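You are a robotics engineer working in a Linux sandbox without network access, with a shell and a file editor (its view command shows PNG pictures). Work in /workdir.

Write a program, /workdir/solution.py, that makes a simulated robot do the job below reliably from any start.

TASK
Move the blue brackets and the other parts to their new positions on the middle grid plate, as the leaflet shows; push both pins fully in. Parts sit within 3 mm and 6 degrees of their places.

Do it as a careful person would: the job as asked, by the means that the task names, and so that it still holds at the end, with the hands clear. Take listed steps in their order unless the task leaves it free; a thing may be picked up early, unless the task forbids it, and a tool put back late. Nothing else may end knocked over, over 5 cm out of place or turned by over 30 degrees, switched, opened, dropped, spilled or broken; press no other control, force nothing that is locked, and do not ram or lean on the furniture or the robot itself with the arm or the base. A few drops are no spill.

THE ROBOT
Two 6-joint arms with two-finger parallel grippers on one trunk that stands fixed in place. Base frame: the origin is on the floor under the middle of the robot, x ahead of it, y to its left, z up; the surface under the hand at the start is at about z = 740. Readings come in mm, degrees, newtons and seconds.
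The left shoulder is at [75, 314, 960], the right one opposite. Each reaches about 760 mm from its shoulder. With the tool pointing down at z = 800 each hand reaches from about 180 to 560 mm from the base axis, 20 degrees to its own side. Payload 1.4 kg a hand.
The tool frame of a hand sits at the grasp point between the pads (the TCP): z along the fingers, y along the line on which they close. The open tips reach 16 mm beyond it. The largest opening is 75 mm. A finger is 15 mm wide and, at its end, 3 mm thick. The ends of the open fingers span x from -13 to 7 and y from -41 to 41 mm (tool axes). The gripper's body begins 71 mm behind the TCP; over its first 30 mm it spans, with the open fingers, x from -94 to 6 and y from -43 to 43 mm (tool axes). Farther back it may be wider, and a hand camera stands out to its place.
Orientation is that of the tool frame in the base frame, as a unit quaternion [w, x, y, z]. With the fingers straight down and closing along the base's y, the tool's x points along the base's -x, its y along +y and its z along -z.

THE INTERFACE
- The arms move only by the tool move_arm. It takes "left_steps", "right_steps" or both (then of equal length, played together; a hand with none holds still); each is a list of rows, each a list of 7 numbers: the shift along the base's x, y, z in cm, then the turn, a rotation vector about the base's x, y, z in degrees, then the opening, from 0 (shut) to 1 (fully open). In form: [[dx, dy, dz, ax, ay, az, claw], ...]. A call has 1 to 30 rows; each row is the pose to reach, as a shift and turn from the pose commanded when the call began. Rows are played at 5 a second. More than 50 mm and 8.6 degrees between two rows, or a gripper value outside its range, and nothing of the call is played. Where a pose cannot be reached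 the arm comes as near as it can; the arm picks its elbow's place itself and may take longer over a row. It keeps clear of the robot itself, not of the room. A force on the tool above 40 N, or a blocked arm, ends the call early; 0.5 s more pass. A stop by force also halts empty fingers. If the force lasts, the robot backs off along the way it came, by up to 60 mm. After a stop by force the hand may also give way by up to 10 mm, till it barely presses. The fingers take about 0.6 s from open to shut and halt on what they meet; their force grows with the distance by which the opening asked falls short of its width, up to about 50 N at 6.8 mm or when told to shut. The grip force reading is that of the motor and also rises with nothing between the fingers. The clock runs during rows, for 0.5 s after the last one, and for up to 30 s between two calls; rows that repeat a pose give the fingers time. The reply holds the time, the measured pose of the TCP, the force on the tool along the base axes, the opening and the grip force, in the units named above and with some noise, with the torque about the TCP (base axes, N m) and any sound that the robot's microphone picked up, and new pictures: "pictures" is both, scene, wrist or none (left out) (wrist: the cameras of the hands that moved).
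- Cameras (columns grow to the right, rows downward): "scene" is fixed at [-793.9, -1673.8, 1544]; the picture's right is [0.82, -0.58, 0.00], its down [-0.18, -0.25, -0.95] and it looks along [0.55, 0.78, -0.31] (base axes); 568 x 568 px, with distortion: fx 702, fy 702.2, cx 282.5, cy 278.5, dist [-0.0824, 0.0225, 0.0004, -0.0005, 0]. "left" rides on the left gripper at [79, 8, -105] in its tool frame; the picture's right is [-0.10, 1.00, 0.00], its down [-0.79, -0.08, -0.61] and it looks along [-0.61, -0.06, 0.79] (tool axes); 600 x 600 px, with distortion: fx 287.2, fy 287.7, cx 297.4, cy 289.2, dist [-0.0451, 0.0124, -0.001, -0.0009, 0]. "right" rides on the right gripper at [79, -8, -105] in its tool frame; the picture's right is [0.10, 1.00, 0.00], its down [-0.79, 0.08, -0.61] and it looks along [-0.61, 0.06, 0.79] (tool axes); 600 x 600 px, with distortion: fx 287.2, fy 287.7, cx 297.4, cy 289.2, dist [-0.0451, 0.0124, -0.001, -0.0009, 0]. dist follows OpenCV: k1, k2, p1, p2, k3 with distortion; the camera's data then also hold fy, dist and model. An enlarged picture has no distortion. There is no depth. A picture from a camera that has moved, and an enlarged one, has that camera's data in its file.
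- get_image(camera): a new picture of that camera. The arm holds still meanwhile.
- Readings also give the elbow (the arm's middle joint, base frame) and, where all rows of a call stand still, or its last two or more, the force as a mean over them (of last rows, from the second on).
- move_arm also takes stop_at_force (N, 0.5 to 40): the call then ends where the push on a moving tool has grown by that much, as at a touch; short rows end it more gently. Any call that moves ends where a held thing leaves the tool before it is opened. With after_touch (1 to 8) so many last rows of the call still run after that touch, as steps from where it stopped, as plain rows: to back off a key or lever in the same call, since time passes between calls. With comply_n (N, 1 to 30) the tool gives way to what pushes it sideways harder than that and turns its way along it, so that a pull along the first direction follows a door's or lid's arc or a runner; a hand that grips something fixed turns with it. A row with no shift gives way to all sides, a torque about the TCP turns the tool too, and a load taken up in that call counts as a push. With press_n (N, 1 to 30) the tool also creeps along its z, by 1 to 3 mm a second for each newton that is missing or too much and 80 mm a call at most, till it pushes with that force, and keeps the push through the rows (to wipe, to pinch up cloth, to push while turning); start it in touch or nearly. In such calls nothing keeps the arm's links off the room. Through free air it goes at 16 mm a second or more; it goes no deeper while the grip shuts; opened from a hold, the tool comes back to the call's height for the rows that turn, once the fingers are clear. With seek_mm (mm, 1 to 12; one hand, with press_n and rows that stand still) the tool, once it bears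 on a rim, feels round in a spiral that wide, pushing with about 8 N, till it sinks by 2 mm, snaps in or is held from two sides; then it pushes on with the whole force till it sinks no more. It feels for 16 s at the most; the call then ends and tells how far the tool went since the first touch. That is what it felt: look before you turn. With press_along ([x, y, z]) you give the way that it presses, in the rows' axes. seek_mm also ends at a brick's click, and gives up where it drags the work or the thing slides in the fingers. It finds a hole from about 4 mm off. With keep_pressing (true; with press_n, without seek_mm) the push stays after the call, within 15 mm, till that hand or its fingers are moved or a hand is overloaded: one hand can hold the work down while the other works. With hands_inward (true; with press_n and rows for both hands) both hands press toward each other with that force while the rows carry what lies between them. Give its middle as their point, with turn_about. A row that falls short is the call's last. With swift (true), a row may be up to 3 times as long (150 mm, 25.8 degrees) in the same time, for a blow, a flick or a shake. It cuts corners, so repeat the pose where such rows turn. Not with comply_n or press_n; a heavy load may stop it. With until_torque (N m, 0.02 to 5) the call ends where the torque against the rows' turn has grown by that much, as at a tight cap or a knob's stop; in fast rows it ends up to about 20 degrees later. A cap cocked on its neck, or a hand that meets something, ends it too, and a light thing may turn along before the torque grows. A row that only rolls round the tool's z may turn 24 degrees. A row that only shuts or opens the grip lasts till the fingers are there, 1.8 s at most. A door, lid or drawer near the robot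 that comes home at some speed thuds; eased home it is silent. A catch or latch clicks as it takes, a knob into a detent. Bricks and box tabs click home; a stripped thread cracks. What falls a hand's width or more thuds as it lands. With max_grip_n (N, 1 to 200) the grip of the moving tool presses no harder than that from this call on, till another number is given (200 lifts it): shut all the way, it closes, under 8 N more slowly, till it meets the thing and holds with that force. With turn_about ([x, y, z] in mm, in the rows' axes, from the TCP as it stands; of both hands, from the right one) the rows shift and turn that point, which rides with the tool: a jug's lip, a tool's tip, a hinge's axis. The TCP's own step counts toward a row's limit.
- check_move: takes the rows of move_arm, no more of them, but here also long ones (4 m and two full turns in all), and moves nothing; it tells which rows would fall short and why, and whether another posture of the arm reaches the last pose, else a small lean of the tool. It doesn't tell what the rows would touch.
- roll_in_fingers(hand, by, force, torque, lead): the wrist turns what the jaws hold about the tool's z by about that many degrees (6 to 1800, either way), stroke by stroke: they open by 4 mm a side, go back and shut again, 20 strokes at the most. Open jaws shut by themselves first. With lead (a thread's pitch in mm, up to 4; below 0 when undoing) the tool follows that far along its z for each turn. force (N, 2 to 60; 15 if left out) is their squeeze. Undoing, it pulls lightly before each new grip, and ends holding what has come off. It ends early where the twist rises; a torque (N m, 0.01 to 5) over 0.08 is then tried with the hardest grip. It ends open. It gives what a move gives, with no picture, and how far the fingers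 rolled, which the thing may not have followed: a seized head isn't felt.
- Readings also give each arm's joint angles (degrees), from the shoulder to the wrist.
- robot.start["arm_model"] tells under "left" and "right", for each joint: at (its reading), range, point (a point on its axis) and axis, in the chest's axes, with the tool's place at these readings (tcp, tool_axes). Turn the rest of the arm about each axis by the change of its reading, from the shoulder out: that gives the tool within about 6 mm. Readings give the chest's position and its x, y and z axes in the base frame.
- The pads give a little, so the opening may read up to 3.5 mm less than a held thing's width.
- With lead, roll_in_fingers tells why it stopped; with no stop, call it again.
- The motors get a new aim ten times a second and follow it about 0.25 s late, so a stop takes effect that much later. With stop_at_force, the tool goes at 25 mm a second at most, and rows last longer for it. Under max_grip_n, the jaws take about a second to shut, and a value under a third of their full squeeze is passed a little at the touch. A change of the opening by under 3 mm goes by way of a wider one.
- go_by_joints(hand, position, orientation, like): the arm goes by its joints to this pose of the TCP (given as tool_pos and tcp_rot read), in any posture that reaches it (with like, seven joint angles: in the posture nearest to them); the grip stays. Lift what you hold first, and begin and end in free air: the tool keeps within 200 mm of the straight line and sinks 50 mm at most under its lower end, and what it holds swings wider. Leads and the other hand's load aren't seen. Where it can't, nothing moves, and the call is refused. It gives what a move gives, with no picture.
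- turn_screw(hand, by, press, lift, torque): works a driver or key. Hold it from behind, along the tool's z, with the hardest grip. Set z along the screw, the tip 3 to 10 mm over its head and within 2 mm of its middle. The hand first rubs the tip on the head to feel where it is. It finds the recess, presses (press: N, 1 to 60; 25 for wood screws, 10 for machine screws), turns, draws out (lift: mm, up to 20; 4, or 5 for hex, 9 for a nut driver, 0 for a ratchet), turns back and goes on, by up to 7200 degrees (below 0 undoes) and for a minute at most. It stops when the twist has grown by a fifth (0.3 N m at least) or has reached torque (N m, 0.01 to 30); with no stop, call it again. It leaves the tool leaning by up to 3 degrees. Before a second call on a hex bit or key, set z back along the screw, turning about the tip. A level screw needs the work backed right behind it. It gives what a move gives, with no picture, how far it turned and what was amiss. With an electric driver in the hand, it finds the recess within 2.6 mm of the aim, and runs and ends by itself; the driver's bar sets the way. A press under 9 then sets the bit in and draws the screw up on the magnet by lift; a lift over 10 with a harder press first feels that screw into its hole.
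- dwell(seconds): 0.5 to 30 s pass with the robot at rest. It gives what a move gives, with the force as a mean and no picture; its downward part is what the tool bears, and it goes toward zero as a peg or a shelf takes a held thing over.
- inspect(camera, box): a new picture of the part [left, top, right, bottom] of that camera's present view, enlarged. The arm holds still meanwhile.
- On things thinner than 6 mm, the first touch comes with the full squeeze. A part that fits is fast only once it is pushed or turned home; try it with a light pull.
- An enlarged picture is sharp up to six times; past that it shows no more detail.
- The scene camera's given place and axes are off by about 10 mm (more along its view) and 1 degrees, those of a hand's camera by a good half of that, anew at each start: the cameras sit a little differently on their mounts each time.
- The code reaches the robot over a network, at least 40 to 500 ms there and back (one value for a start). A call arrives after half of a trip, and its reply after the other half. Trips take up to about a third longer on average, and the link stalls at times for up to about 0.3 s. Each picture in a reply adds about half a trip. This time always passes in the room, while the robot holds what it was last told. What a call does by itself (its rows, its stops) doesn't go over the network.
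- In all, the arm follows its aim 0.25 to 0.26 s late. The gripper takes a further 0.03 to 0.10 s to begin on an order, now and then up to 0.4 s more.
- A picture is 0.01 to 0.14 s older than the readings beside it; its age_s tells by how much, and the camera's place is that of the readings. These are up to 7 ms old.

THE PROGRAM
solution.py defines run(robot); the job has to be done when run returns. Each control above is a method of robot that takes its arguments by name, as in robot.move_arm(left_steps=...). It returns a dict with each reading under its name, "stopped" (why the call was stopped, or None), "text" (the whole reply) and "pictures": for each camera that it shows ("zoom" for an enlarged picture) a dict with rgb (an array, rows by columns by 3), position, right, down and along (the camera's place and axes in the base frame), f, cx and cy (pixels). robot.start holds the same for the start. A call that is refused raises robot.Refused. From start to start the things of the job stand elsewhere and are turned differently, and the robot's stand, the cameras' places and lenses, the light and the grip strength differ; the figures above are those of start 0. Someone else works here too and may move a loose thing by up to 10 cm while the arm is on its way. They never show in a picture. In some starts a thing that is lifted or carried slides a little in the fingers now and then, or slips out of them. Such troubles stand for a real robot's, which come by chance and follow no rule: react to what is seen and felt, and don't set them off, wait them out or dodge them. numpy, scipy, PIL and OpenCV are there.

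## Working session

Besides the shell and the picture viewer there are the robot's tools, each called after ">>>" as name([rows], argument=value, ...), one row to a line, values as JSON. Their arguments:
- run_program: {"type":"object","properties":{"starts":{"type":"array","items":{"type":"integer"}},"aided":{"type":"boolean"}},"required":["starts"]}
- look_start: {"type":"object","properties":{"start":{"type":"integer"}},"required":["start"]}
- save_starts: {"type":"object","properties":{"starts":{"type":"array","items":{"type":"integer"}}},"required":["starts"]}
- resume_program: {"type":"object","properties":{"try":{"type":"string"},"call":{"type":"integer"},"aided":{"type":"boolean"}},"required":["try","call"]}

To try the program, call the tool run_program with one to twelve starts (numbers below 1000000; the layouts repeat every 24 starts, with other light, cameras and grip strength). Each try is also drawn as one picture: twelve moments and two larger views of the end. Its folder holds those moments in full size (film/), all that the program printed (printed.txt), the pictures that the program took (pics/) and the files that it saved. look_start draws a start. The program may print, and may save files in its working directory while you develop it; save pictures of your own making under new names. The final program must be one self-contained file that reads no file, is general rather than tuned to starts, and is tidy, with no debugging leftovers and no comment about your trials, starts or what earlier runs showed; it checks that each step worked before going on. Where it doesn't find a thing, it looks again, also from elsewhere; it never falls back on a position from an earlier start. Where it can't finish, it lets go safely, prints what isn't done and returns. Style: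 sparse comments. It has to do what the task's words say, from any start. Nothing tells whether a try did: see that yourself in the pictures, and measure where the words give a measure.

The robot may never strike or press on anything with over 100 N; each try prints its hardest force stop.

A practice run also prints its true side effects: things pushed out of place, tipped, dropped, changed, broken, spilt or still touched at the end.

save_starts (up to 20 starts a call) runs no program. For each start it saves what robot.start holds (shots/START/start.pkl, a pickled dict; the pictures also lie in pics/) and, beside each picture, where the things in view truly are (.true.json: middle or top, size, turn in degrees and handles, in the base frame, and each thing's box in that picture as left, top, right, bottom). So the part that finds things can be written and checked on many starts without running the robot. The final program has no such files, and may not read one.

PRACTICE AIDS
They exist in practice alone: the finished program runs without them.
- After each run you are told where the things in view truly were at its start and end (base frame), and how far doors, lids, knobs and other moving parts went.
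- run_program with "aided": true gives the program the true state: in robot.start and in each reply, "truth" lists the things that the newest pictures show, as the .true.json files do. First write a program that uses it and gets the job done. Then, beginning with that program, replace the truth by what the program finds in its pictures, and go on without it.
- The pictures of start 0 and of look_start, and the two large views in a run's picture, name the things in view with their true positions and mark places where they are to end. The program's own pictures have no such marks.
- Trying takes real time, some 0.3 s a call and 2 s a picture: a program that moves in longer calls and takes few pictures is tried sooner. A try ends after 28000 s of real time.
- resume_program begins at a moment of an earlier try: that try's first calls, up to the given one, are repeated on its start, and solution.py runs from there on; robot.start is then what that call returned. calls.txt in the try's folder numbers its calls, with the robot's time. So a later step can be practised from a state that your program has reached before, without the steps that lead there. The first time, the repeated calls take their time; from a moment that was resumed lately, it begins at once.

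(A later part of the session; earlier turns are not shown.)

```bash
cd /workdir && cat src/h_plan.py src/i_find.py
```

```text
# ---------------------------------------------------------------- planning

class Trouble(Exception):
    """A step didn't work; the part is looked for and the step is tried again."""


class Stuck(Exception):
    """The job cannot go on."""


class Part(Thing):
    """A part of the job. seated says that it sits in holes, so that its pose is exact."""

    def __init__(self, name, kind, colour):
        super().__init__(name, kind.model, None)
        self.kind, self.colour, self.seated, self.fell = kind, colour, False, False

    def put(self, T, seated=False):
        self.T, self.seated, self.fell, self.grow = T, seated, False, 0.0 if seated else 1.0


def clearance(points, obstacles, margins=0.0):
    """The least distance of the points from the table and the obstacles, beyond their margins."""
    lo, hi, depths = points.min(0), points.max(0), [points[:, 2] - TABLE]
    for thing in (TRUNK, *obstacles):
        if norm(thing.T[:3, 3] - thing.T[:3, 3].clip(lo, hi)) < thing.radius + 15:
            depths.append(thing.depth(points))
    return (np.min(depths, 0) - margins).min()


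def approach(tool):
    """The steepest way to and from this tool pose that stays between the pads."""
    return unit(UP - tool[2, 1] * tool[:3, 1] - 0.8 * abs(tool[2, 1]) * tool[:3, 2])


def stance_cost(arm, tool, opening, away, obstacles, ease):
    """How awkward it is to work at this tool pose and to leave it by the shift away; ease narrows the margins."""
    points = hand_points(opening)
    there = apply(tool, points)
    if there[:, 2].min() < TABLE - ease or arm.chain.slack(arm.chain.solve(tool)) < -8:
        return np.inf
    room = ease + clearance(there, obstacles, np.where(points[:, 2] > -3, -1, 2))
    if room < 1:
        return np.inf
    read = arm.reading_for(tool, 1)
    slack = ease + min(arm.chain.slack(arm.chain.solve(T)) for T in (read, nudge(read, away)))
    if slack < 0 or ease + clearance(np.vstack([there + 0.4 * away, there + away]), obstacles) < 0.5:
        return np.inf
    return 3 * np.exp(-slack / 4) + 3 * np.exp(-(room - 1) / 1.5) + tool[2, 1] ** 2


def best_stance(arm, kind, T, grasp, obstacles, seat, ease):
    """The cheapest of the part's equal poses for this grasp, with its cost; seat if it is put there."""
    G = grasp.holding if seat else grasp.taking
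    options = [(option, tool) for option in (T @ turn for turn in kind.turns) for tool in [option @ G] if tool[2, 2] < -0.2]
    options.sort(key=lambda pair: pair[1][2, 1] ** 2 - min(arm.chain.slack(arm.chain.solve(pair[1])), 25) / 50)
    best = np.inf, None
    for option, tool in options[:4]:
        away = (kind.lead + 10) * kind.way_out(T) if seat else 24 * approach(tool)
        cost = stance_cost(arm, tool, grasp.opening, away, obstacles, ease)
        if cost < best[0] and (clearance(apply(tool, hand_points(grasp.width)), obstacles) > 1.5 - ease if seat
                               else not any(kind.meets(inv(option) @ nudge(tool, k * away), grasp.opening) for k in (0, 0.5))):
            best = cost, option
    return best


def hands_apart(first, second, rel):
    """Whether two hands with these openings keep clear, the second being at rel from the first."""
    return all(Thing("hand", hand_model(a, True), T).depth(hand_points(b), 5).min() > 4
               for a, b, T in ((first, second, inv(rel)), (second, first, rel)))


@lru_cache(None)
def offering_poses(arm):
    """Tool poses between the arms at which this arm has room to spare in all joints."""
    turns = itertools.product(range(0, 360, 20), range(-30, 91, 15), range(-75, 76, 15))
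    poses = [pose(MEETING) @ tool_turn(*turn) for turn in turns]
    return np.array([T for T in poses if arm.chain.slack(arm.chain.solve(T)) > 12])


Meeting = namedtuple("Meeting", "taker grasp tool")


class Planner:
    """Chooses hands and grasps for a move, by way of a parking place or a hand-over if need be."""

    def __init__(self, arms, kind, goal, stations, obstacles, failed):
        self.arms, self.kind, self.obstacles, self.failed = arms, kind, obstacles, failed
        self.goal, self.stations, self.known = goal, stations, {}

    def stance(self, arm, T, grasp, seat, ease=0.0):
        key = arm.hand, T.tobytes(), (grasp.holding if seat else grasp.taking).tobytes(), grasp.opening, seat, ease
            self.known[key] = best_stance(arm, self.kind, T, grasp, self.obstacles, seat, ease)

    def lifting(self, arm, T, grasp, ease=0.0):
        """The cost and the pose of a pick; grasps like those that have failed cost more."""
        cost, at = self.stance(arm, T, grasp, False, ease)
        if at is not None:
            cost += 1.5 * sum(hand is arm and norm(gap(old.taking, grasp.taking)) < 20 for hand, old in self.failed)
        return cost + grasp.cost, at

    def first_step(self, T):
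        """The arm, the grasp and the pose by which to pick the part up, or None."""
        return (self.take(T, self.kind.grasps, PARKING + 1.5, 0)[1] or self.take(T, self.kind.grasps, 13, 1)[1]
                or self.take(T, self.kind.all_grasps, 28, 2)[1])

    def any_grasp(self, T):
        """The easiest way to lift the part, wherever it can be taken from there."""
        best = np.inf, None
        for grasp, arm in itertools.product(self.kind.all_grasps, self.arms):
            if grasp.cost < best[0]:
                cost, at = self.lifting(arm, T, grasp, EASE)
                best = (cost, (arm, grasp, at)) if cost < best[0] else best
        return best[1]

    def take(self, T, grasps, limit, detours):
        best = limit, None
        for grasp, arm in itertools.product(grasps, self.arms):
            if grasp.cost < best[0]:
                cost, at = self.lifting(arm, T, grasp)
                if cost < best[0]:
                    rest, step = self.onward(arm, grasp, best[0] - cost, detours)
                    if step is not None:
                        best = cost + rest, (arm, grasp, at)
        return best

    def onward(self, arm, grasp, limit, detours, ease=0.0):
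        """The cost and the next step with the part in hand: a pose to put it at, a meeting, or None."""
        cost, at = self.stance(arm, self.goal, grasp, True, ease)
        sight = unit(apply(grasp.holding, arm.mount[:3, 3]) - self.kind.centre)
        edge_on = self.kind is STRIP and abs(sight[2]) < 0.33 - ease / 30
        best = (cost, at) if cost < limit and not edge_on else (limit, None)
        for rest, station in self.parking if detours > 0 and PARKING < best[0] else ():
            if rest < best[0]:
                cost, at = self.stance(arm, station, grasp, True, ease)
                best = (rest + cost, at) if rest + cost < best[0] else best
        for rest, taker, second in self.receiving if detours > 1 and HANDOVER < best[0] else ():
            if rest < best[0] - 1 and taker is not arm:
                tool = self.meet(arm, grasp, taker, second)
                if tool is not None:
                    return rest, Meeting(taker, second, tool)
        return best

    @cached_property
    def parking(self):
        routes = [(self.take(station, self.kind.grasps, 6, 0), station) for station in self.stations]
        return sorted(((PARKING + cost, station) for (cost, step), station in routes if step), key=lambda r: r[0])

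    @cached_property
    def receiving(self):
        """Grasps in which a hand can take the part over and get it to its goal, cheapest first."""
        options = []
        for grasp, arm in itertools.product(self.kind.all_grasps, self.arms):
            if grasp.cost < 3 and np.allclose(grasp.taking, grasp.holding) and sum(arm is o[1] for o in options) < 120:
                rest, step = self.onward(arm, grasp, 7, 1)
                if step is not None:
                    options += [(HANDOVER + grasp.cost + rest, arm, grasp._replace(holding=turn @ grasp.holding))
                                for turn in self.kind.turns[::len(self.kind.turns) // 12 or 1]]
        return sorted(options, key=lambda option: option[0])

    def meet(self, giver, first, taker, second):
        """Where the giver holds the part out so that the taker can come at it, or None."""
        rel = inv(first.holding) @ second.holding
        if rel[2, 2] > 0.5 or not all(
                hands_apart(first.width, second.opening, rel @ pose(-back * UP))
                and hands_apart(first.opening, second.width, pose(back * UP) @ rel) for back in (0, 15)):
            return None
        A = offering_poses(giver)
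        B = A @ rel
        wrists = [T[:, :3, :3] @ arm.chain.wrist + T[:, :3, 3] for arm, T in ((giver, A), (taker, B))]
        apart = (wrists[0] - wrists[1])[:, 1] * giver.side
        for k in np.argsort(-apart + 120 * np.maximum(A[:, 2, 2], B[:, 2, 2])):
            if apart[k] > 150 and B[k, 2, 2] < 0.1 and all(
                    arm.chain.slack(arm.chain.solve(T @ pose(-back * UP))) > 9
                    and clearance(apply(T, hand_points(WIDEST)), self.obstacles) > 12
                    for arm, T, back in ((taker, B[k], 0), (taker, B[k], 80), (giver, A[k], 60))):
                return A[k]
        return None


def joint_path(chain, knots):
    """Poses along straight runs in joint space that start and end gently."""
    poses = []
    for a, b in zip(knots, knots[1:]):
        probe = [chain.forward(a + (b - a) * t)[0] for t in np.linspace(0, 1, 7)]
        steps = np.array([gap(B, A) for A, B in zip(probe, probe[1:])])
        size = 6 * max(norm(steps[:, :3]).max() / 42, norm(steps[:, 3:]).max() / 7.5)
        if size > 0.02:
            t = np.linspace(0, np.pi, int(np.ceil(size * np.pi / 2)) + 2)[1:]
            poses += [chain.forward(a + (b - a) * s)[0] for s in (1 - np.cos(t)) / 2]
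    return poses


def plan_travel(arm, goal, obstacles):
    """Commanded poses that take the tool to goal, over the obstacles."""
    chain, first, last = arm.chain, arm.aim, arm.reading_for(goal)
    if chain.slack(chain.solve(last)) < -6:
        raise Trouble(f"the {arm.hand} hand can't reach there")
    points = hand_points(round(arm.width if arm.held else arm.opening))
    if arm.held:
        points = np.vstack([points, apply(arm.grip, arm.held.kind.points)])

    def joints(T, z=None):
        q = chain.solve(T) if z is None else chain.solve(nudge(T, UP * max(z - T[2, 3], 0)), LEAST_BEND + 6)
        return chain.within(q, 1 if z is None else 5)

    def room(T):
        return clearance(apply(nudge(T, arm.error(chain.solve(T))), points), obstacles)

    ends = [(T[:3, 3], room(T)) for T in (first, last)]
    tried = []
    for level in (None, *np.arange(20, 181, 25) + min(first[2, 3], last[2, 3])):
        via = [] if level is None else [joints(first, level), joints(last, level)]
        poses = joint_path(chain, [joints(first), *via, joints(last)]) or [last]
        spare = min(room(T) - min(14, *(r - 1.5 + 0.2 * norm(T[:3, 3] - p) for p, r in ends)) for T in poses)
        if spare >= 0:
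            return poses
        tried.append((spare, poses))
    spare, poses = max(tried, key=lambda result: result[0])
    if spare < -12:
        raise Trouble(f"there is no free way for the {arm.hand} hand")
    return poses


# ---------------------------------------------------------------- finding things by colour and silhouette

PLAIN = ("plain", "grey", "black")
TABLE_TINT = np.array([1.17, 1.0, 0.756])
Rim = namedtuple("Rim", "normals offsets free")
Rim.__doc__ = "Planes through a lens that touch a patch of colour; free where nothing hides its edge."


def widen(mask, pixels):
    size = 2 * int(pixels) + 1
    return cv2.dilate(np.uint8(mask), cv2.getStructuringElement(cv2.MORPH_ELLIPSE, (size, size))) > 0


def silhouette(view, things):
    mask = np.zeros(view.rgb.shape[:2], np.uint8)
    for P in (apply(thing.T, solid.points) for thing in things for solid in thing.solids):
        if ((P - view.eye) @ view.T[:3, 2]).min() > 5:
            cv2.fillConvexPoly(mask, cv2.convexHull(np.int32(np.round(view.project(P)))), 1)
    return mask > 0


def table_colour(view, things):
    """The colour of the bare table, against which all others are told."""
    P = box(np.arange(300, 700, 12), np.arange(-520, 521, 12), [TABLE])
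    uv = view.project(P)
    uv = uv[view.inside(uv) & ((P - view.eye) @ view.T[:3, 2] > 0)]
    colours = view.sample(uv[None])[0][~silhouette(view, things)[tuple(uv.astype(int).T[::-1])]]
    warmth = (colours[:, 0] + 3) / (colours[:, 2] + 3)
    return np.median(colours[warmth > 0.85 * np.percentile(warmth, 80)], axis=0)


def coloured(view, colour):
    r, g, b = np.moveaxis(view.smooth / view.white * TABLE_TINT, -1, 0)
    blue = (b - g > 0.2) & (b > 1.5 * g)
    plain = (b > 0.76 * r) & ~blue
    return {"blue": blue, "red": r - 1.17 * g > 0.25, "yellow": 0.756 * g - b > 0.08,
            "plain": plain, "grey": plain & (g > 0.55), "black": plain & (g < 0.55)}[colour]


def patches(mask, least, glue=False):
    """The patches of at least that many pixels that are connected by mask or glue, largest first."""
    count, labels = cv2.connectedComponents(np.uint8(mask | glue))
    sizes = np.bincount(labels[mask], minlength=count)
    return [mask & (labels == k) for k in np.argsort(-sizes)[:12] if sizes[k] >= least]


def rim_of(view, patch, hidden):
    uv = cv2.convexHull(cv2.findNonZero(np.uint8(patch)))[:, 0]
    rays = view.rays(uv)
    axis = unit(rays.mean(0))
    u = unit(np.cross(axis, view.T[:3, 1]))
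    out = arc(1) @ np.array([u, np.cross(axis, u)])
    reach = rays @ out.T / (rays @ axis)[:, None]
    normals = unit(out - (reach.max(0) + 0.5 / view.f[0])[:, None] * axis)
    free = ~widen(hidden, 3)[uv[:, 1], uv[:, 0]] & view.inside(uv)
    return Rim(normals, normals @ view.eye, free[reach.argmax(0)])


def misfit(rims, corners, R, at=None, slack=2.0):
    """How badly the corners, turned by each R, fill the rims, at their best places or at given ones."""
    N, offsets, free = (np.concatenate(rows) for rows in zip(*rims, Rim([-0.15 * UP], [-0.15 * (TABLE + 14)], [True])))
    want = offsets - (np.float32(N @ R) @ np.float32(corners.T)).max(2)
    weight, places = np.tile(0.02 + free, (len(R), 1)), at
    for _ in range(4 if at is None else 1):
        if at is None:
            A = N.T * weight[:, None]
            places = np.linalg.solve(A @ N, A @ want[..., None])[..., 0]
        miss = (want - places @ N.T) / slack
        counts = free | (miss > 0)
        weight = (counts + 0.002) / (1 + miss ** 2)
    return np.log1p((miss * counts) ** 2).mean(1), places


def as_poses(R, places):
    T = np.tile(np.eye(4), (len(R), 1, 1))
    T[:, :3, :3], T[:, :3, 3] = R, places
    return T


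def guesses(rims, kind, count):
    """Distinct poses of a part that best fill the rims, each with its misfit."""
    rng = np.random.default_rng(0)
    R = Rotation.from_quat(rng.standard_normal((2500, 4))).as_matrix()
    same = np.array(kind.turns)[:, :3, :3]
    for jitter in (9, 5, 2.5, 1.2, 0):
        cost, places = misfit(rims, kind.body, R)
        best = []
        for k in np.argsort(cost)[:600]:
            if len(best) < (count if jitter == 0 else 2 * count + 8) and (
                    not best or np.einsum("nij,sij->ns", R[best], R[k] @ same).max() < 2.8):
                best.append(k)
        if jitter:
            turns = Rotation.from_rotvec(jitter * rng.standard_normal((30, 3)) * (np.arange(30) > 0)[:, None], degrees=True)
            R = (turns.as_matrix()[:, None] @ R[best]).reshape(-1, 3, 3)
    return list(zip(cost[best], as_poses(R[best], places[best])))


def edge_evidence(views, hidden, P):
    """For eight level directions, how well edges that run that way fall on the points P in the views."""
    evidence, seen_by = np.zeros((8, *P.shape[:2]), np.float32), 1
    for view, blind in zip(views, hidden):
        uv = view.project(P)
        u, v = np.moveaxis((uv + 0.5).astype(int).clip(0, min(blind.shape) - 1), -1, 0)
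        seen, pixel = view.inside(uv) & ~blind[v, u], norm(P - view.eye) / view.f[0]
        steps = np.stack([view.project(P + e) - uv for e in np.eye(3)[:2]], -1)
        for k, way in enumerate(arc(1, 16)[:8]):
            run = steps @ way
            bins = np.round(np.arctan2(run[..., 0], -run[..., 1]) * 8 / np.pi).astype(int) % 8
            evidence[k] += seen * (1 / (1 + (view.edge_distance[bins, v, u] * pixel / 2.5) ** 2) - 0.3)
        seen_by = seen_by + seen
    return evidence / np.float32(seen_by)


def lying_flat(views, hidden, kind, plate):
    """Scored poses at which a part that lies flat on the plate has its outline on edges."""
    corners, options, rim = apply(plate.T, plate.solids[0].points), [], int(kind.radius / 2) + 1
    xs, ys, _ = (np.arange(a - 2 * rim, b + 2 * rim, 2.0) for a, b in zip(corners.min(0), corners.max(0)))
    for turn, height in kind.flats:
        evidence = edge_evidence(views, hidden, box(xs, ys, [plate.T[2, 3] + height]).reshape(len(xs), len(ys), 3))
        for yaw in np.arange(0, 360 if kind is PIN else 180, 200 / kind.radius):
            T = pose(turn=(0, 0, yaw)) @ pose(turn=turn) @ pose(-kind.centre)
            T[2, 3] += plate.T[2, 3] - apply(T, kind.corners)[:, 2].min()
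            P, N, _ = map(np.vstack, zip(*(piece.outline(apply(inv(T), 1e4 * UP), 5) for piece in kind.model)))
            N, cells = N @ T[:3, :3].T, np.round(apply(T, P)[:, :2] / 2).astype(int) + rim
            bins = np.round(np.arctan2(N[:, 0], -N[:, 1]) * 8 / np.pi).astype(int) % 8
            score = np.mean([evidence[k, i:i + len(xs) - 2 * rim, j:j + len(ys) - 2 * rim]
                             for k, (i, j) in zip(bins, cells)], 0)
            for i, j in np.argwhere((score > 0.08) & (score == cv2.dilate(score, np.ones((15, 15))))):
                options.append((score[i, j], nudge(T, (xs[i + rim], ys[j + rim], 0))))
    return options


def moved_pivot(cov, shift):
    """A pose's covariance about a pivot that lies that much farther on."""
    A = np.eye(6)
    A[:3, 3:] = np.radians(np.cross(np.eye(3), shift)).T
    return A @ cov @ A.T


def refine(view, thing, cov, others, step=3):
    """Fits a thing whose pose has that covariance; returns its new pose and covariance, and the fit."""
    pivot = apply(thing.T, thing.solids[0].centre)
    both = cov + moved_pivot(view.cov, pivot - view.eye)
    fit = Fit(view, [thing], [view.hand, *others], pivot, both, step)
    gain = cov @ np.linalg.inv(both)
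    move = nudge(pose(pivot), gain @ fit.nudge) @ pose(-pivot)
    return move @ thing.T, cov - gain @ (both - fit.cov) @ gain.T, fit


def refine_in(views, thing, cov, others, step=3):
    """Fits a thing in several views; returns its pose, and the points that lie on edges and in sight."""
    for widened in (cov, cov / 4):
        fits, left = [], widened
        for view in views:
            T, narrowed, fit = refine(view, thing, left, others, step)
            fits.append(fit)
            if fit.support > 0.3:
                thing, left = thing.at(T), 1.5 * narrowed
    return thing.T, sum(fit.support * fit.count for fit in fits), max(sum(fit.count for fit in fits), 1)
```

```bash
cd /workdir && cat src/j_bench.py
```

```text
# ---------------------------------------------------------------- the bench: what is where

SIGHTLINES = (12, 250), (28, 250), (44, 250), (44, 340), (57, 300), (57, 400)
Verdict = namedtuple("Verdict", "score support T")


def holes_of(plate):
    return [piece for piece in plate.model if isinstance(piece, Ring)]


def seats_on(plate, kind):
    """The poses in which a part of this kind has its pegs in the plate's holes."""
    holes = [ring.centre for ring in holes_of(plate)]
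    if kind is PILLAR:
        return [plate.T @ pose(hole) for hole in holes]
    return [plate.T @ pose((a + b) / 2, (0, 0, 90 * (a[0] == b[0]))) for a, b in itertools.combinations(holes, 2)
            if kind in (RISER, BRACKET) and norm(a - b) == PITCH]


class Bench:
    """The scene as far as it is known, and the looking that keeps it so."""

    def __init__(self, robot):
        self.robot = robot
        self.arms = [Arm(robot, hand) for hand in ("left", "right")]
        self.plates, self.parts, self.rests, self.goals = [], [], {}, []

    def things(self, *without):
        return [t for t in (*self.plates, *self.parts, *self.rests.values()) if t not in without]

    def lose(self, part):
        self.parts = [other for other in self.parts if other is not part]

    def check_hold(self, arm):
        if arm.held and arm.width < max(arm.held_width - 7, 1.5):
            part, arm.held, part.fell = arm.held, None, True
            self.lose(part)
            raise Trouble(f"the {part.name} slipped out of the fingers")

    def travel(self, arm, goal, opening=None, picture=True):
        for other in self.arms:
            if other is not arm and not other.held and norm(gap(other.T, other.home)[:3]) > 60:
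                other.play(plan_travel(other, other.home, self.things()))
        arm.opening = arm.opening if opening is None else opening
        for _ in range(3):
            poses = plan_travel(arm, goal, self.things(arm.held))
            reply = arm.play(poses + poses[-1:], picture=picture)
            if arm.held:
                arm.held.put(arm.T @ arm.grip)
                self.check_hold(arm)
            if reply["stopped"]:
                arm.shift(15 * UP)
            elif norm(gap(poses[-1], arm.read)[:3]) > 25:
                arm.unbend()
            else:
                arm.lag = 0.35 * gap(arm.aim, arm.read)
                return reply
        raise Trouble("the arm is blocked on its way")

    def calibrate(self, arm, view):
        """Finds the camera's place on its hand from the open fingers."""
        view.T = arm.mount
        fit = Fit(view, [Thing("fingers", finger_edges(arm.width), np.eye(4))], [], view.eye, arm.mount_cov, 3)
        log('cal', arm.hand, round(fit.support, 2), fit.nudge)  #dev
        if fit.support > 0.7:
            arm.mount, arm.mount_cov = inv(fit.move) @ arm.mount, 1.5 * fit.cov

    def look(self, arm, reply=None):
        """A picture, placed by the plates and the seated parts in it."""
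        view = View(reply["pictures"][arm.hand]) if reply and arm.hand in reply["pictures"] else arm.snap()

        def follow():
            view.T, view.hand = arm.T @ arm.mount, Thing("hand", hand_model(round(arm.width)), arm.T, 2.0)
            if arm.held:
                arm.held.put(arm.T @ arm.grip)

        follow()
        marks = self.plates + [part for part in self.parts if part.seated]
        for wider in (1, 12):
            fit = Fit(view, marks, [view.hand, *self.things(*marks)], arm.T[:3, 3], arm.doubt * wider, 7)
            if fit.count < 40 or fit.support > 0.65:
                break
        log('   look', arm.hand, fit.count, round(fit.support, 2), wider, gap(inv(fit.move) @ arm.T, arm.T))  #dev
        if fit.count >= 40 and fit.support > 0.55:
            arm.cov[21:, 21:] *= wider
            arm.learn(inv(fit.move) @ arm.T, np.linalg.inv(fit.info + np.linalg.inv(arm.doubt)))
            follow()
        view.cov = moved_pivot(arm.doubt, view.eye - arm.T[:3, 3]) + spread([0.2] * 3 + [0.03] * 3)
        view.white = arm.white = table_colour(view, [view.hand]) if arm.white is None else arm.white
        return view

    def tour(self, stops):
        """Yields the arm and its picture for each of the stops that it can get to."""
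        for arm, tool in stops:
            try:
                yield arm, self.look(arm, self.travel(arm, tool, WIDEST))
            except Trouble as trouble:
                print(f"Leaving out one view, since {trouble}.")

    def close_up(self, arm, view, part, centre):
        """An enlarged picture of the part's surroundings in the view that the arm has now."""
        size = min(view.rgb.shape[:2])
        half = min(max(view.f[0] * (part.kind.radius + 30) / norm(centre - view.eye), 70), size / 2)
        u, v = np.clip(view.project(centre), half, size - half)
        frame = [int(k) for k in (u - half, v - half, u + half, v + half)]
        zoom = View(self.robot.inspect(camera=arm.hand, box=frame)["pictures"]["zoom"])
        zoom.T, zoom.cov, zoom.hand, zoom.white = view.T @ inv(view.read) @ zoom.read, view.cov, view.hand, view.white
        return zoom

    def viewpoints(self, part, centre, count):
        """Arms and tool poses that show a spot from well differing sides."""
        options = []
        around = centre + box(*[(-5, 5)] * 2, [4])
        for arm, yaw, (slant, distance) in itertools.product(self.arms, range(-100, 101, 20), SIGHTLINES):
            ray = tool_turn(yaw, slant)[:3, 2]
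            eye, tool = centre - distance * ray, tool_turn(yaw, slant - 18)
            tool[:3, 3] = eye - apply(tool, arm.mount[:3, 3])
            slack = arm.chain.slack(arm.chain.solve(tool))
            if slack > 2:
                hidden = np.any([thing.hides(eye, around, 0) for thing in self.things(part)], 0).mean()
                cost = (hidden + np.exp(-slack / 5) + abs(yaw) / 400 + abs(slant - 30) / 150 + distance / 250
                        + norm(tool[:3, 3] - arm.aim[:3, 3]) / 1500)
                options.append((cost, arm, tool, ray))
        chosen = []
        while options and len(chosen) < count:
            chosen.append(min(options, key=lambda option: option[0] + sum(
                2 * np.exp(-norm(option[3] - ray) / 0.4) + 0.3 * (option[1] is not arm) for _, arm, _, ray in chosen)))
        return [(arm, tool) for _, arm, tool, _ in chosen]

    def overviews(self):
        """Arms and tool poses from which the whole table is seen, in rounds from differing places."""
        for x, z, lean, turn in ((430, 1000, 15, 0), (470, 980, 22, 25), (340, 1000, 3, 0), (460, 1000, 5, -25)):
            yield [(arm, pose((x, arm.side * y, z)) @ tool_turn(-arm.side * turn, lean))
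                   for arm, row in ((self.arms[1], (60, 310)), (self.arms[0], (130, 380))) for y in row]

    def find_plate(self, views, size, colour):
        """Adds a plate with so many holes, if one of the views shows it."""
        model, level = plate_model(*size), TABLE + 20
        corners = model[0].points[model[0].points[:, 2] > (-1 if colour == "grey" else -21)]
        turns = Rotation.from_rotvec(np.arange(-90, 90, 2)[:, None] * UP, degrees=True).as_matrix()
        found = []
        for view in views:
            hidden = widen(silhouette(view, [view.hand, *self.plates]), 4)
            for patch in patches(cv2.erode(np.uint8(coloured(view, colour) & ~hidden), None) > 0, 2500):
                rim = rim_of(view, widen(patch, 1), hidden)
                cost, places = misfit([rim], corners, turns, slack=4)
                T = as_poses(turns, places)[cost.argmin()]
                if abs(T[2, 3] - level) < 60:
                    T[:3, 3] = view.on_level(view.project(T[:3, 3]), level)[0]
                    found.append((cost.min() + 2 * (1 - rim.free.mean()), T, view))
        for cost, T, view in sorted(found, key=lambda option: option[0])[:3]:
            plate = Thing(colour, model, T)
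            T, _, fit = refine(view, plate, spread([9, 9, 0, 0, 0, 3]), self.plates, 5)
            log('plate', colour, round(cost, 2), plate.T[:3, 3], T[:3, 3], fit.count, round(fit.support, 2))  #dev
            if fit.support > 0.6 and fit.count > 120:
                plate.T = refine_in(views, plate.at(T), spread([3, 3, 0, 0, 0, 1]), self.plates, 5)[0]
                self.plates.append(plate)
                return

    def showing(self, view, part):
        """The patches that may be the part, and where it would be hidden."""
        scale = view.f[0] / norm(view.on_level([(view.rgb.shape[1] / 2, view.rgb.shape[0] / 3)], TABLE)[0] - view.eye)
        known = widen(silhouette(view, [other for other in self.parts if other is not part]), 1 + 1.5 * scale)
        hidden = widen(silhouette(view, [view.hand]), 2 + 3 * scale) | known
        own = coloured(view, part.colour)
        mask, tops = coloured(view, "plain") if part.colour in PLAIN else own, np.zeros_like(own)
        for plate in self.plates if part.colour in PLAIN else ():
            corners = box(*plate.solids[0].points[:, :2].max(0)[:, None] * (-1, 1), [0])
            spots = [*(ring.centre for ring in holes_of(plate)), *(corners - 9 * np.sign(corners))]
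            top = silhouette(view, [Thing("top", [Solid(np.vstack([corners, corners - UP]) * 0.975)], plate.T)])
            hidden |= widen(silhouette(view, [plate]), 1 + 2 * scale) & ~top
            hidden |= silhouette(view, [Thing("hole", [HOLE], plate.T @ pose(spot)) for spot in spots])
            if {part.colour, plate.name} == {"grey", "black"}:
                mask &= own | ~top
            else:
                tops |= top
        # On a plate a plain part may have the plate's own tone, so there its edges stand for it.
        edges = widen((view.edge_distance.min(0) == 0) & tops & ~hidden & ~widen(~mask | known, 1 + 3 * scale), 1)
        mask = edges | (cv2.morphologyEx(np.uint8(mask & ~hidden & ~tops), cv2.MORPH_OPEN, np.ones((2 + int(scale),) * 2)) > 0)
        glue = widen(mask, 1 + 2 * scale) | widen(edges, 9 * scale)
        return [patch for patch in patches(mask, 60 * scale ** 2, glue) if own[patch].mean() > 0.25], hidden

    def seats(self, kind):
        return [T for plate in self.plates for T in seats_on(plate, kind)] + [goal.T for goal in self.goals if goal.kind is kind]

    def settle_in(self, part, T):
        """Notes where a part is, with what it must be resting on."""
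        seat = min(self.seats(part.kind), key=lambda seat: norm(apply(seat - T, part.kind.centre)))
        near = part.kind.apart(T, seat) < part.kind.snug
        part.put(seat if near else T, near)
        self.lose(part)
        self.parts.append(part)
        self.rests.pop(part.name, None)
        if part.kind is PIN and 0.2 < T[2, 0] < 0.4 and T[2, 3] < TABLE + 28:
            yaw = np.degrees(np.arctan2(T[1, 0], T[0, 0]))
            self.rests[part.name] = Thing("cradle", cradle_model(), pose((*T[:2, 3], TABLE), (0, 0, yaw)), 1.0)

    def find_seated(self, part, views):
        """Looks for the part in the holes of the plates."""
        seats = np.array(self.seats(part.kind))
        options = []
        for view in views:
            found, hidden = self.showing(view, part)
            for rim in (rim_of(view, patch, hidden) for patch in found):
                cost = misfit([rim], part.kind.body, seats[:, :3, :3], seats[:, :3, 3], 3)[0]
                options.append((cost.min() + 2 * (1 - rim.free.mean()), seats[cost.argmin()], view))
        for cost, seat, view in sorted(options, key=lambda option: option[0])[:3]:
            fit = refine(view, part.at(seat), spread([0.7] * 6), self.things(part), 2)[2]
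            log('seated', part.name, round(cost, 2), seat[:3, 3], fit.count, round(fit.support, 2))  #dev
            if cost < 0.8 and fit.support > 0.6:
                self.settle_in(part, seat)
                return True
        return False

    def flat_poses(self, part, views):
        """The two likeliest poses in which the views show the part lying flat on a plate."""
        hidden, found = [self.showing(view, part)[1] for view in views], []
        options = [option for plate in self.plates for option in lying_flat(views, hidden, part.kind, plate)]
        for score, T in sorted(options, key=lambda option: -option[0]):
            if (len(found) < 2 and all(part.kind.apart(T, other) > 20 for other in found)
                    and clearance(apply(T, part.kind.points), self.things(part)) > -4):
                log('   flat', round(float(score), 2), apply(T, part.kind.centre), T[:3, 0], T[:3, 2])  #dev
                found.append(T)
        return found

    def sightings(self, part, views):
        """Rough poses at which the views may show the part, likeliest first."""
        options = list(zip((0.3, 0.6), self.flat_poses(part, views)))
        for view in views:
            found, hidden = self.showing(view, part)
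            for patch in found:
                rim, uv = rim_of(view, patch, hidden), cv2.findNonZero(np.uint8(patch))[:, 0]
                spots = view.on_level(uv[::len(uv) // 50 + 1], TABLE + 20)
                size = norm(spots - spots.mean(0)).max() / part.kind.radius
                if 0.15 < size < 2 and (WORKSPACE[0] < spots.mean(0)[:2]).all() and (spots.mean(0)[:2] < WORKSPACE[1]).all():
                    cost, T = guesses([rim], part.kind, 1)[0]
                    height = apply(T, part.kind.corners)[:, 2].min() - TABLE
                    drop, ray = height - np.clip(height, 0, 24), unit(apply(T, part.kind.centre) - view.eye)
                    options.append((cost + (1 - rim.free.mean()) + (drop / 50) ** 2, nudge(T, -drop * ray / ray[2])))
        log('sightings', part.name, [(round(float(c), 2), T[:3, 3]) for c, T in sorted(options, key=lambda option: option[0])[:4]])  #dev
        return [T for cost, T in sorted(options, key=lambda option: option[0]) if cost < 1.5][:3]

    def study(self, part, rough):
        """Looks at a sighting from three sides; says whether it is the part, and notes its pose."""
        centre = apply(rough, part.kind.centre)
        views = [self.close_up(arm, view, part, centre) for arm, view in self.tour(self.viewpoints(part, centre, 3))]
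        keep('study', self, part, rough, views)  #dev
        T = self.pose_from(views, part, rough)
        if T is not None:
            self.settle_in(part, T)
            shot(self, views[0])  #dev
        return T is not None

    def fillings(self, views, part, rough):
        """Poses in which the part fills its patches of colour near the rough pose."""
        options, shown = [], [self.showing(view, part) for view in views]
        for margin, count in ((10, 1), (3, 8)):
            rims = []
            for view, (found, hidden) in zip(views, shown):
                expected = widen(silhouette(view, [part.at(rough)]), margin * view.f[0] / norm(rough[:3, 3] - view.eye))
                inside = [(patch & expected).sum() for patch in found]
                if any(inside):
                    own = [patch for patch, n in zip(found, inside) if n == max(inside) or n > 0.8 * patch.sum() and count > 1]
                    rims.append(rim_of(view, np.any(own, 0), hidden))
            if rims:
                options = guesses(rims, part.kind, count)
                rough = options[0][1]
        return [T for _, T in options]

    def pose_from(self, views, part, rough):
        """The pose that the edges in the views bear out best, if one does; the search widens while none does."""
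        others, centre = self.things(part, self.rests.get(part.name)), pose(part.kind.centre)
        close, wide = [2.5, 2.5, 2.5, 4, 4, 4], [part.kind.radius / 7, 5, 5, 10, 3, 3]

        def judge(T, sigmas):
            T, hits, count = refine_in(views, part.at(T), spread(sigmas, T), others, 5)
            sunk = max(-clearance(apply(T, part.kind.body), self.plates) - 2, 0)
            if sunk > 6 or any(twin.kind is part.kind and part.kind.apart(T, twin.T) < 12 for twin in self.parts):
                hits = 0
            log('   guess', T[:3, 3], T[:3, 2], round(hits - count * (0.45 + 0.03 * sunk)), round(hits / count, 2), count)  #dev
            return Verdict(hits - count * (0.45 + 0.03 * sunk), hits / count, T)

        def ranked(verdicts):
            return sorted(verdicts, key=lambda verdict: -verdict.score)

        seeds = ranked(judge(T, close) for T in self.fillings(views, part, rough))
        verdicts = ranked([*seeds, judge(rough, close), *(judge(T, close) for T in self.flat_poses(part, views)), *(
            judge(goal.T, wide) for goal in self.goals
            if goal.kind is part.kind and norm(gap(goal.T, rough)[:2]) < part.kind.radius + 20)])
        for seed in seeds[:3]:
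            if verdicts[0].support < 0.9:
                rolled = [seed.T @ centre @ pose(turn=(roll, 0, 0)) @ inv(centre) for roll in range(0, 180, 30)]
                verdicts = ranked(verdicts + [judge(T, wide) for T in rolled])
        return verdicts[0].T if verdicts[0].support > 0.8 and verdicts[0].score > 40 else None

    def find(self, part, views=()):
        """Looks for a part in the given views, round its last place, then all over the table."""
        self.lose(part)
        rounds = list(self.overviews())
        if part.T is not None:
            if not part.fell and self.study(part, part.T):
                return
            spot = np.r_[apply(part.T, part.kind.centre)[:2], TABLE + 70]
            rounds.insert(0, self.viewpoints(part, spot, 2))
        for stops in [(), *rounds]:
            views = [view for _, view in self.tour(stops)] or views
            keep('views', self, part, None, views)  #dev
            if part.kind in (RISER, BRACKET, PILLAR) and part.T is None and self.find_seated(part, views):
                return
            if any(self.study(part, rough) for rough in self.sightings(part, views)):
                return
        raise Stuck(f"the {part.name} is nowhere to be seen")

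    def survey(self):
        """Finds the three plates; returns the views that were taken."""
        for arm in self.arms:
            self.calibrate(arm, View(self.robot.start["pictures"][arm.hand]))
        views = []
        for stops in self.overviews():
            for arm, tool in stops:
                reply = self.travel(arm, tool, WIDEST)
                self.calibrate(arm, View(reply["pictures"][arm.hand]))
                if not self.plates:
                    self.find_plate([self.look(arm, reply)], (4, 6), "grey")
                if self.plates:
                    views.append(self.look(arm, reply))
            for _ in range(3 - len(self.plates)):
                self.find_plate(views, (4, 3), "black")
            if len(self.plates) == 3:
                return views
        raise Stuck("the three grid plates aren't to be seen")
```

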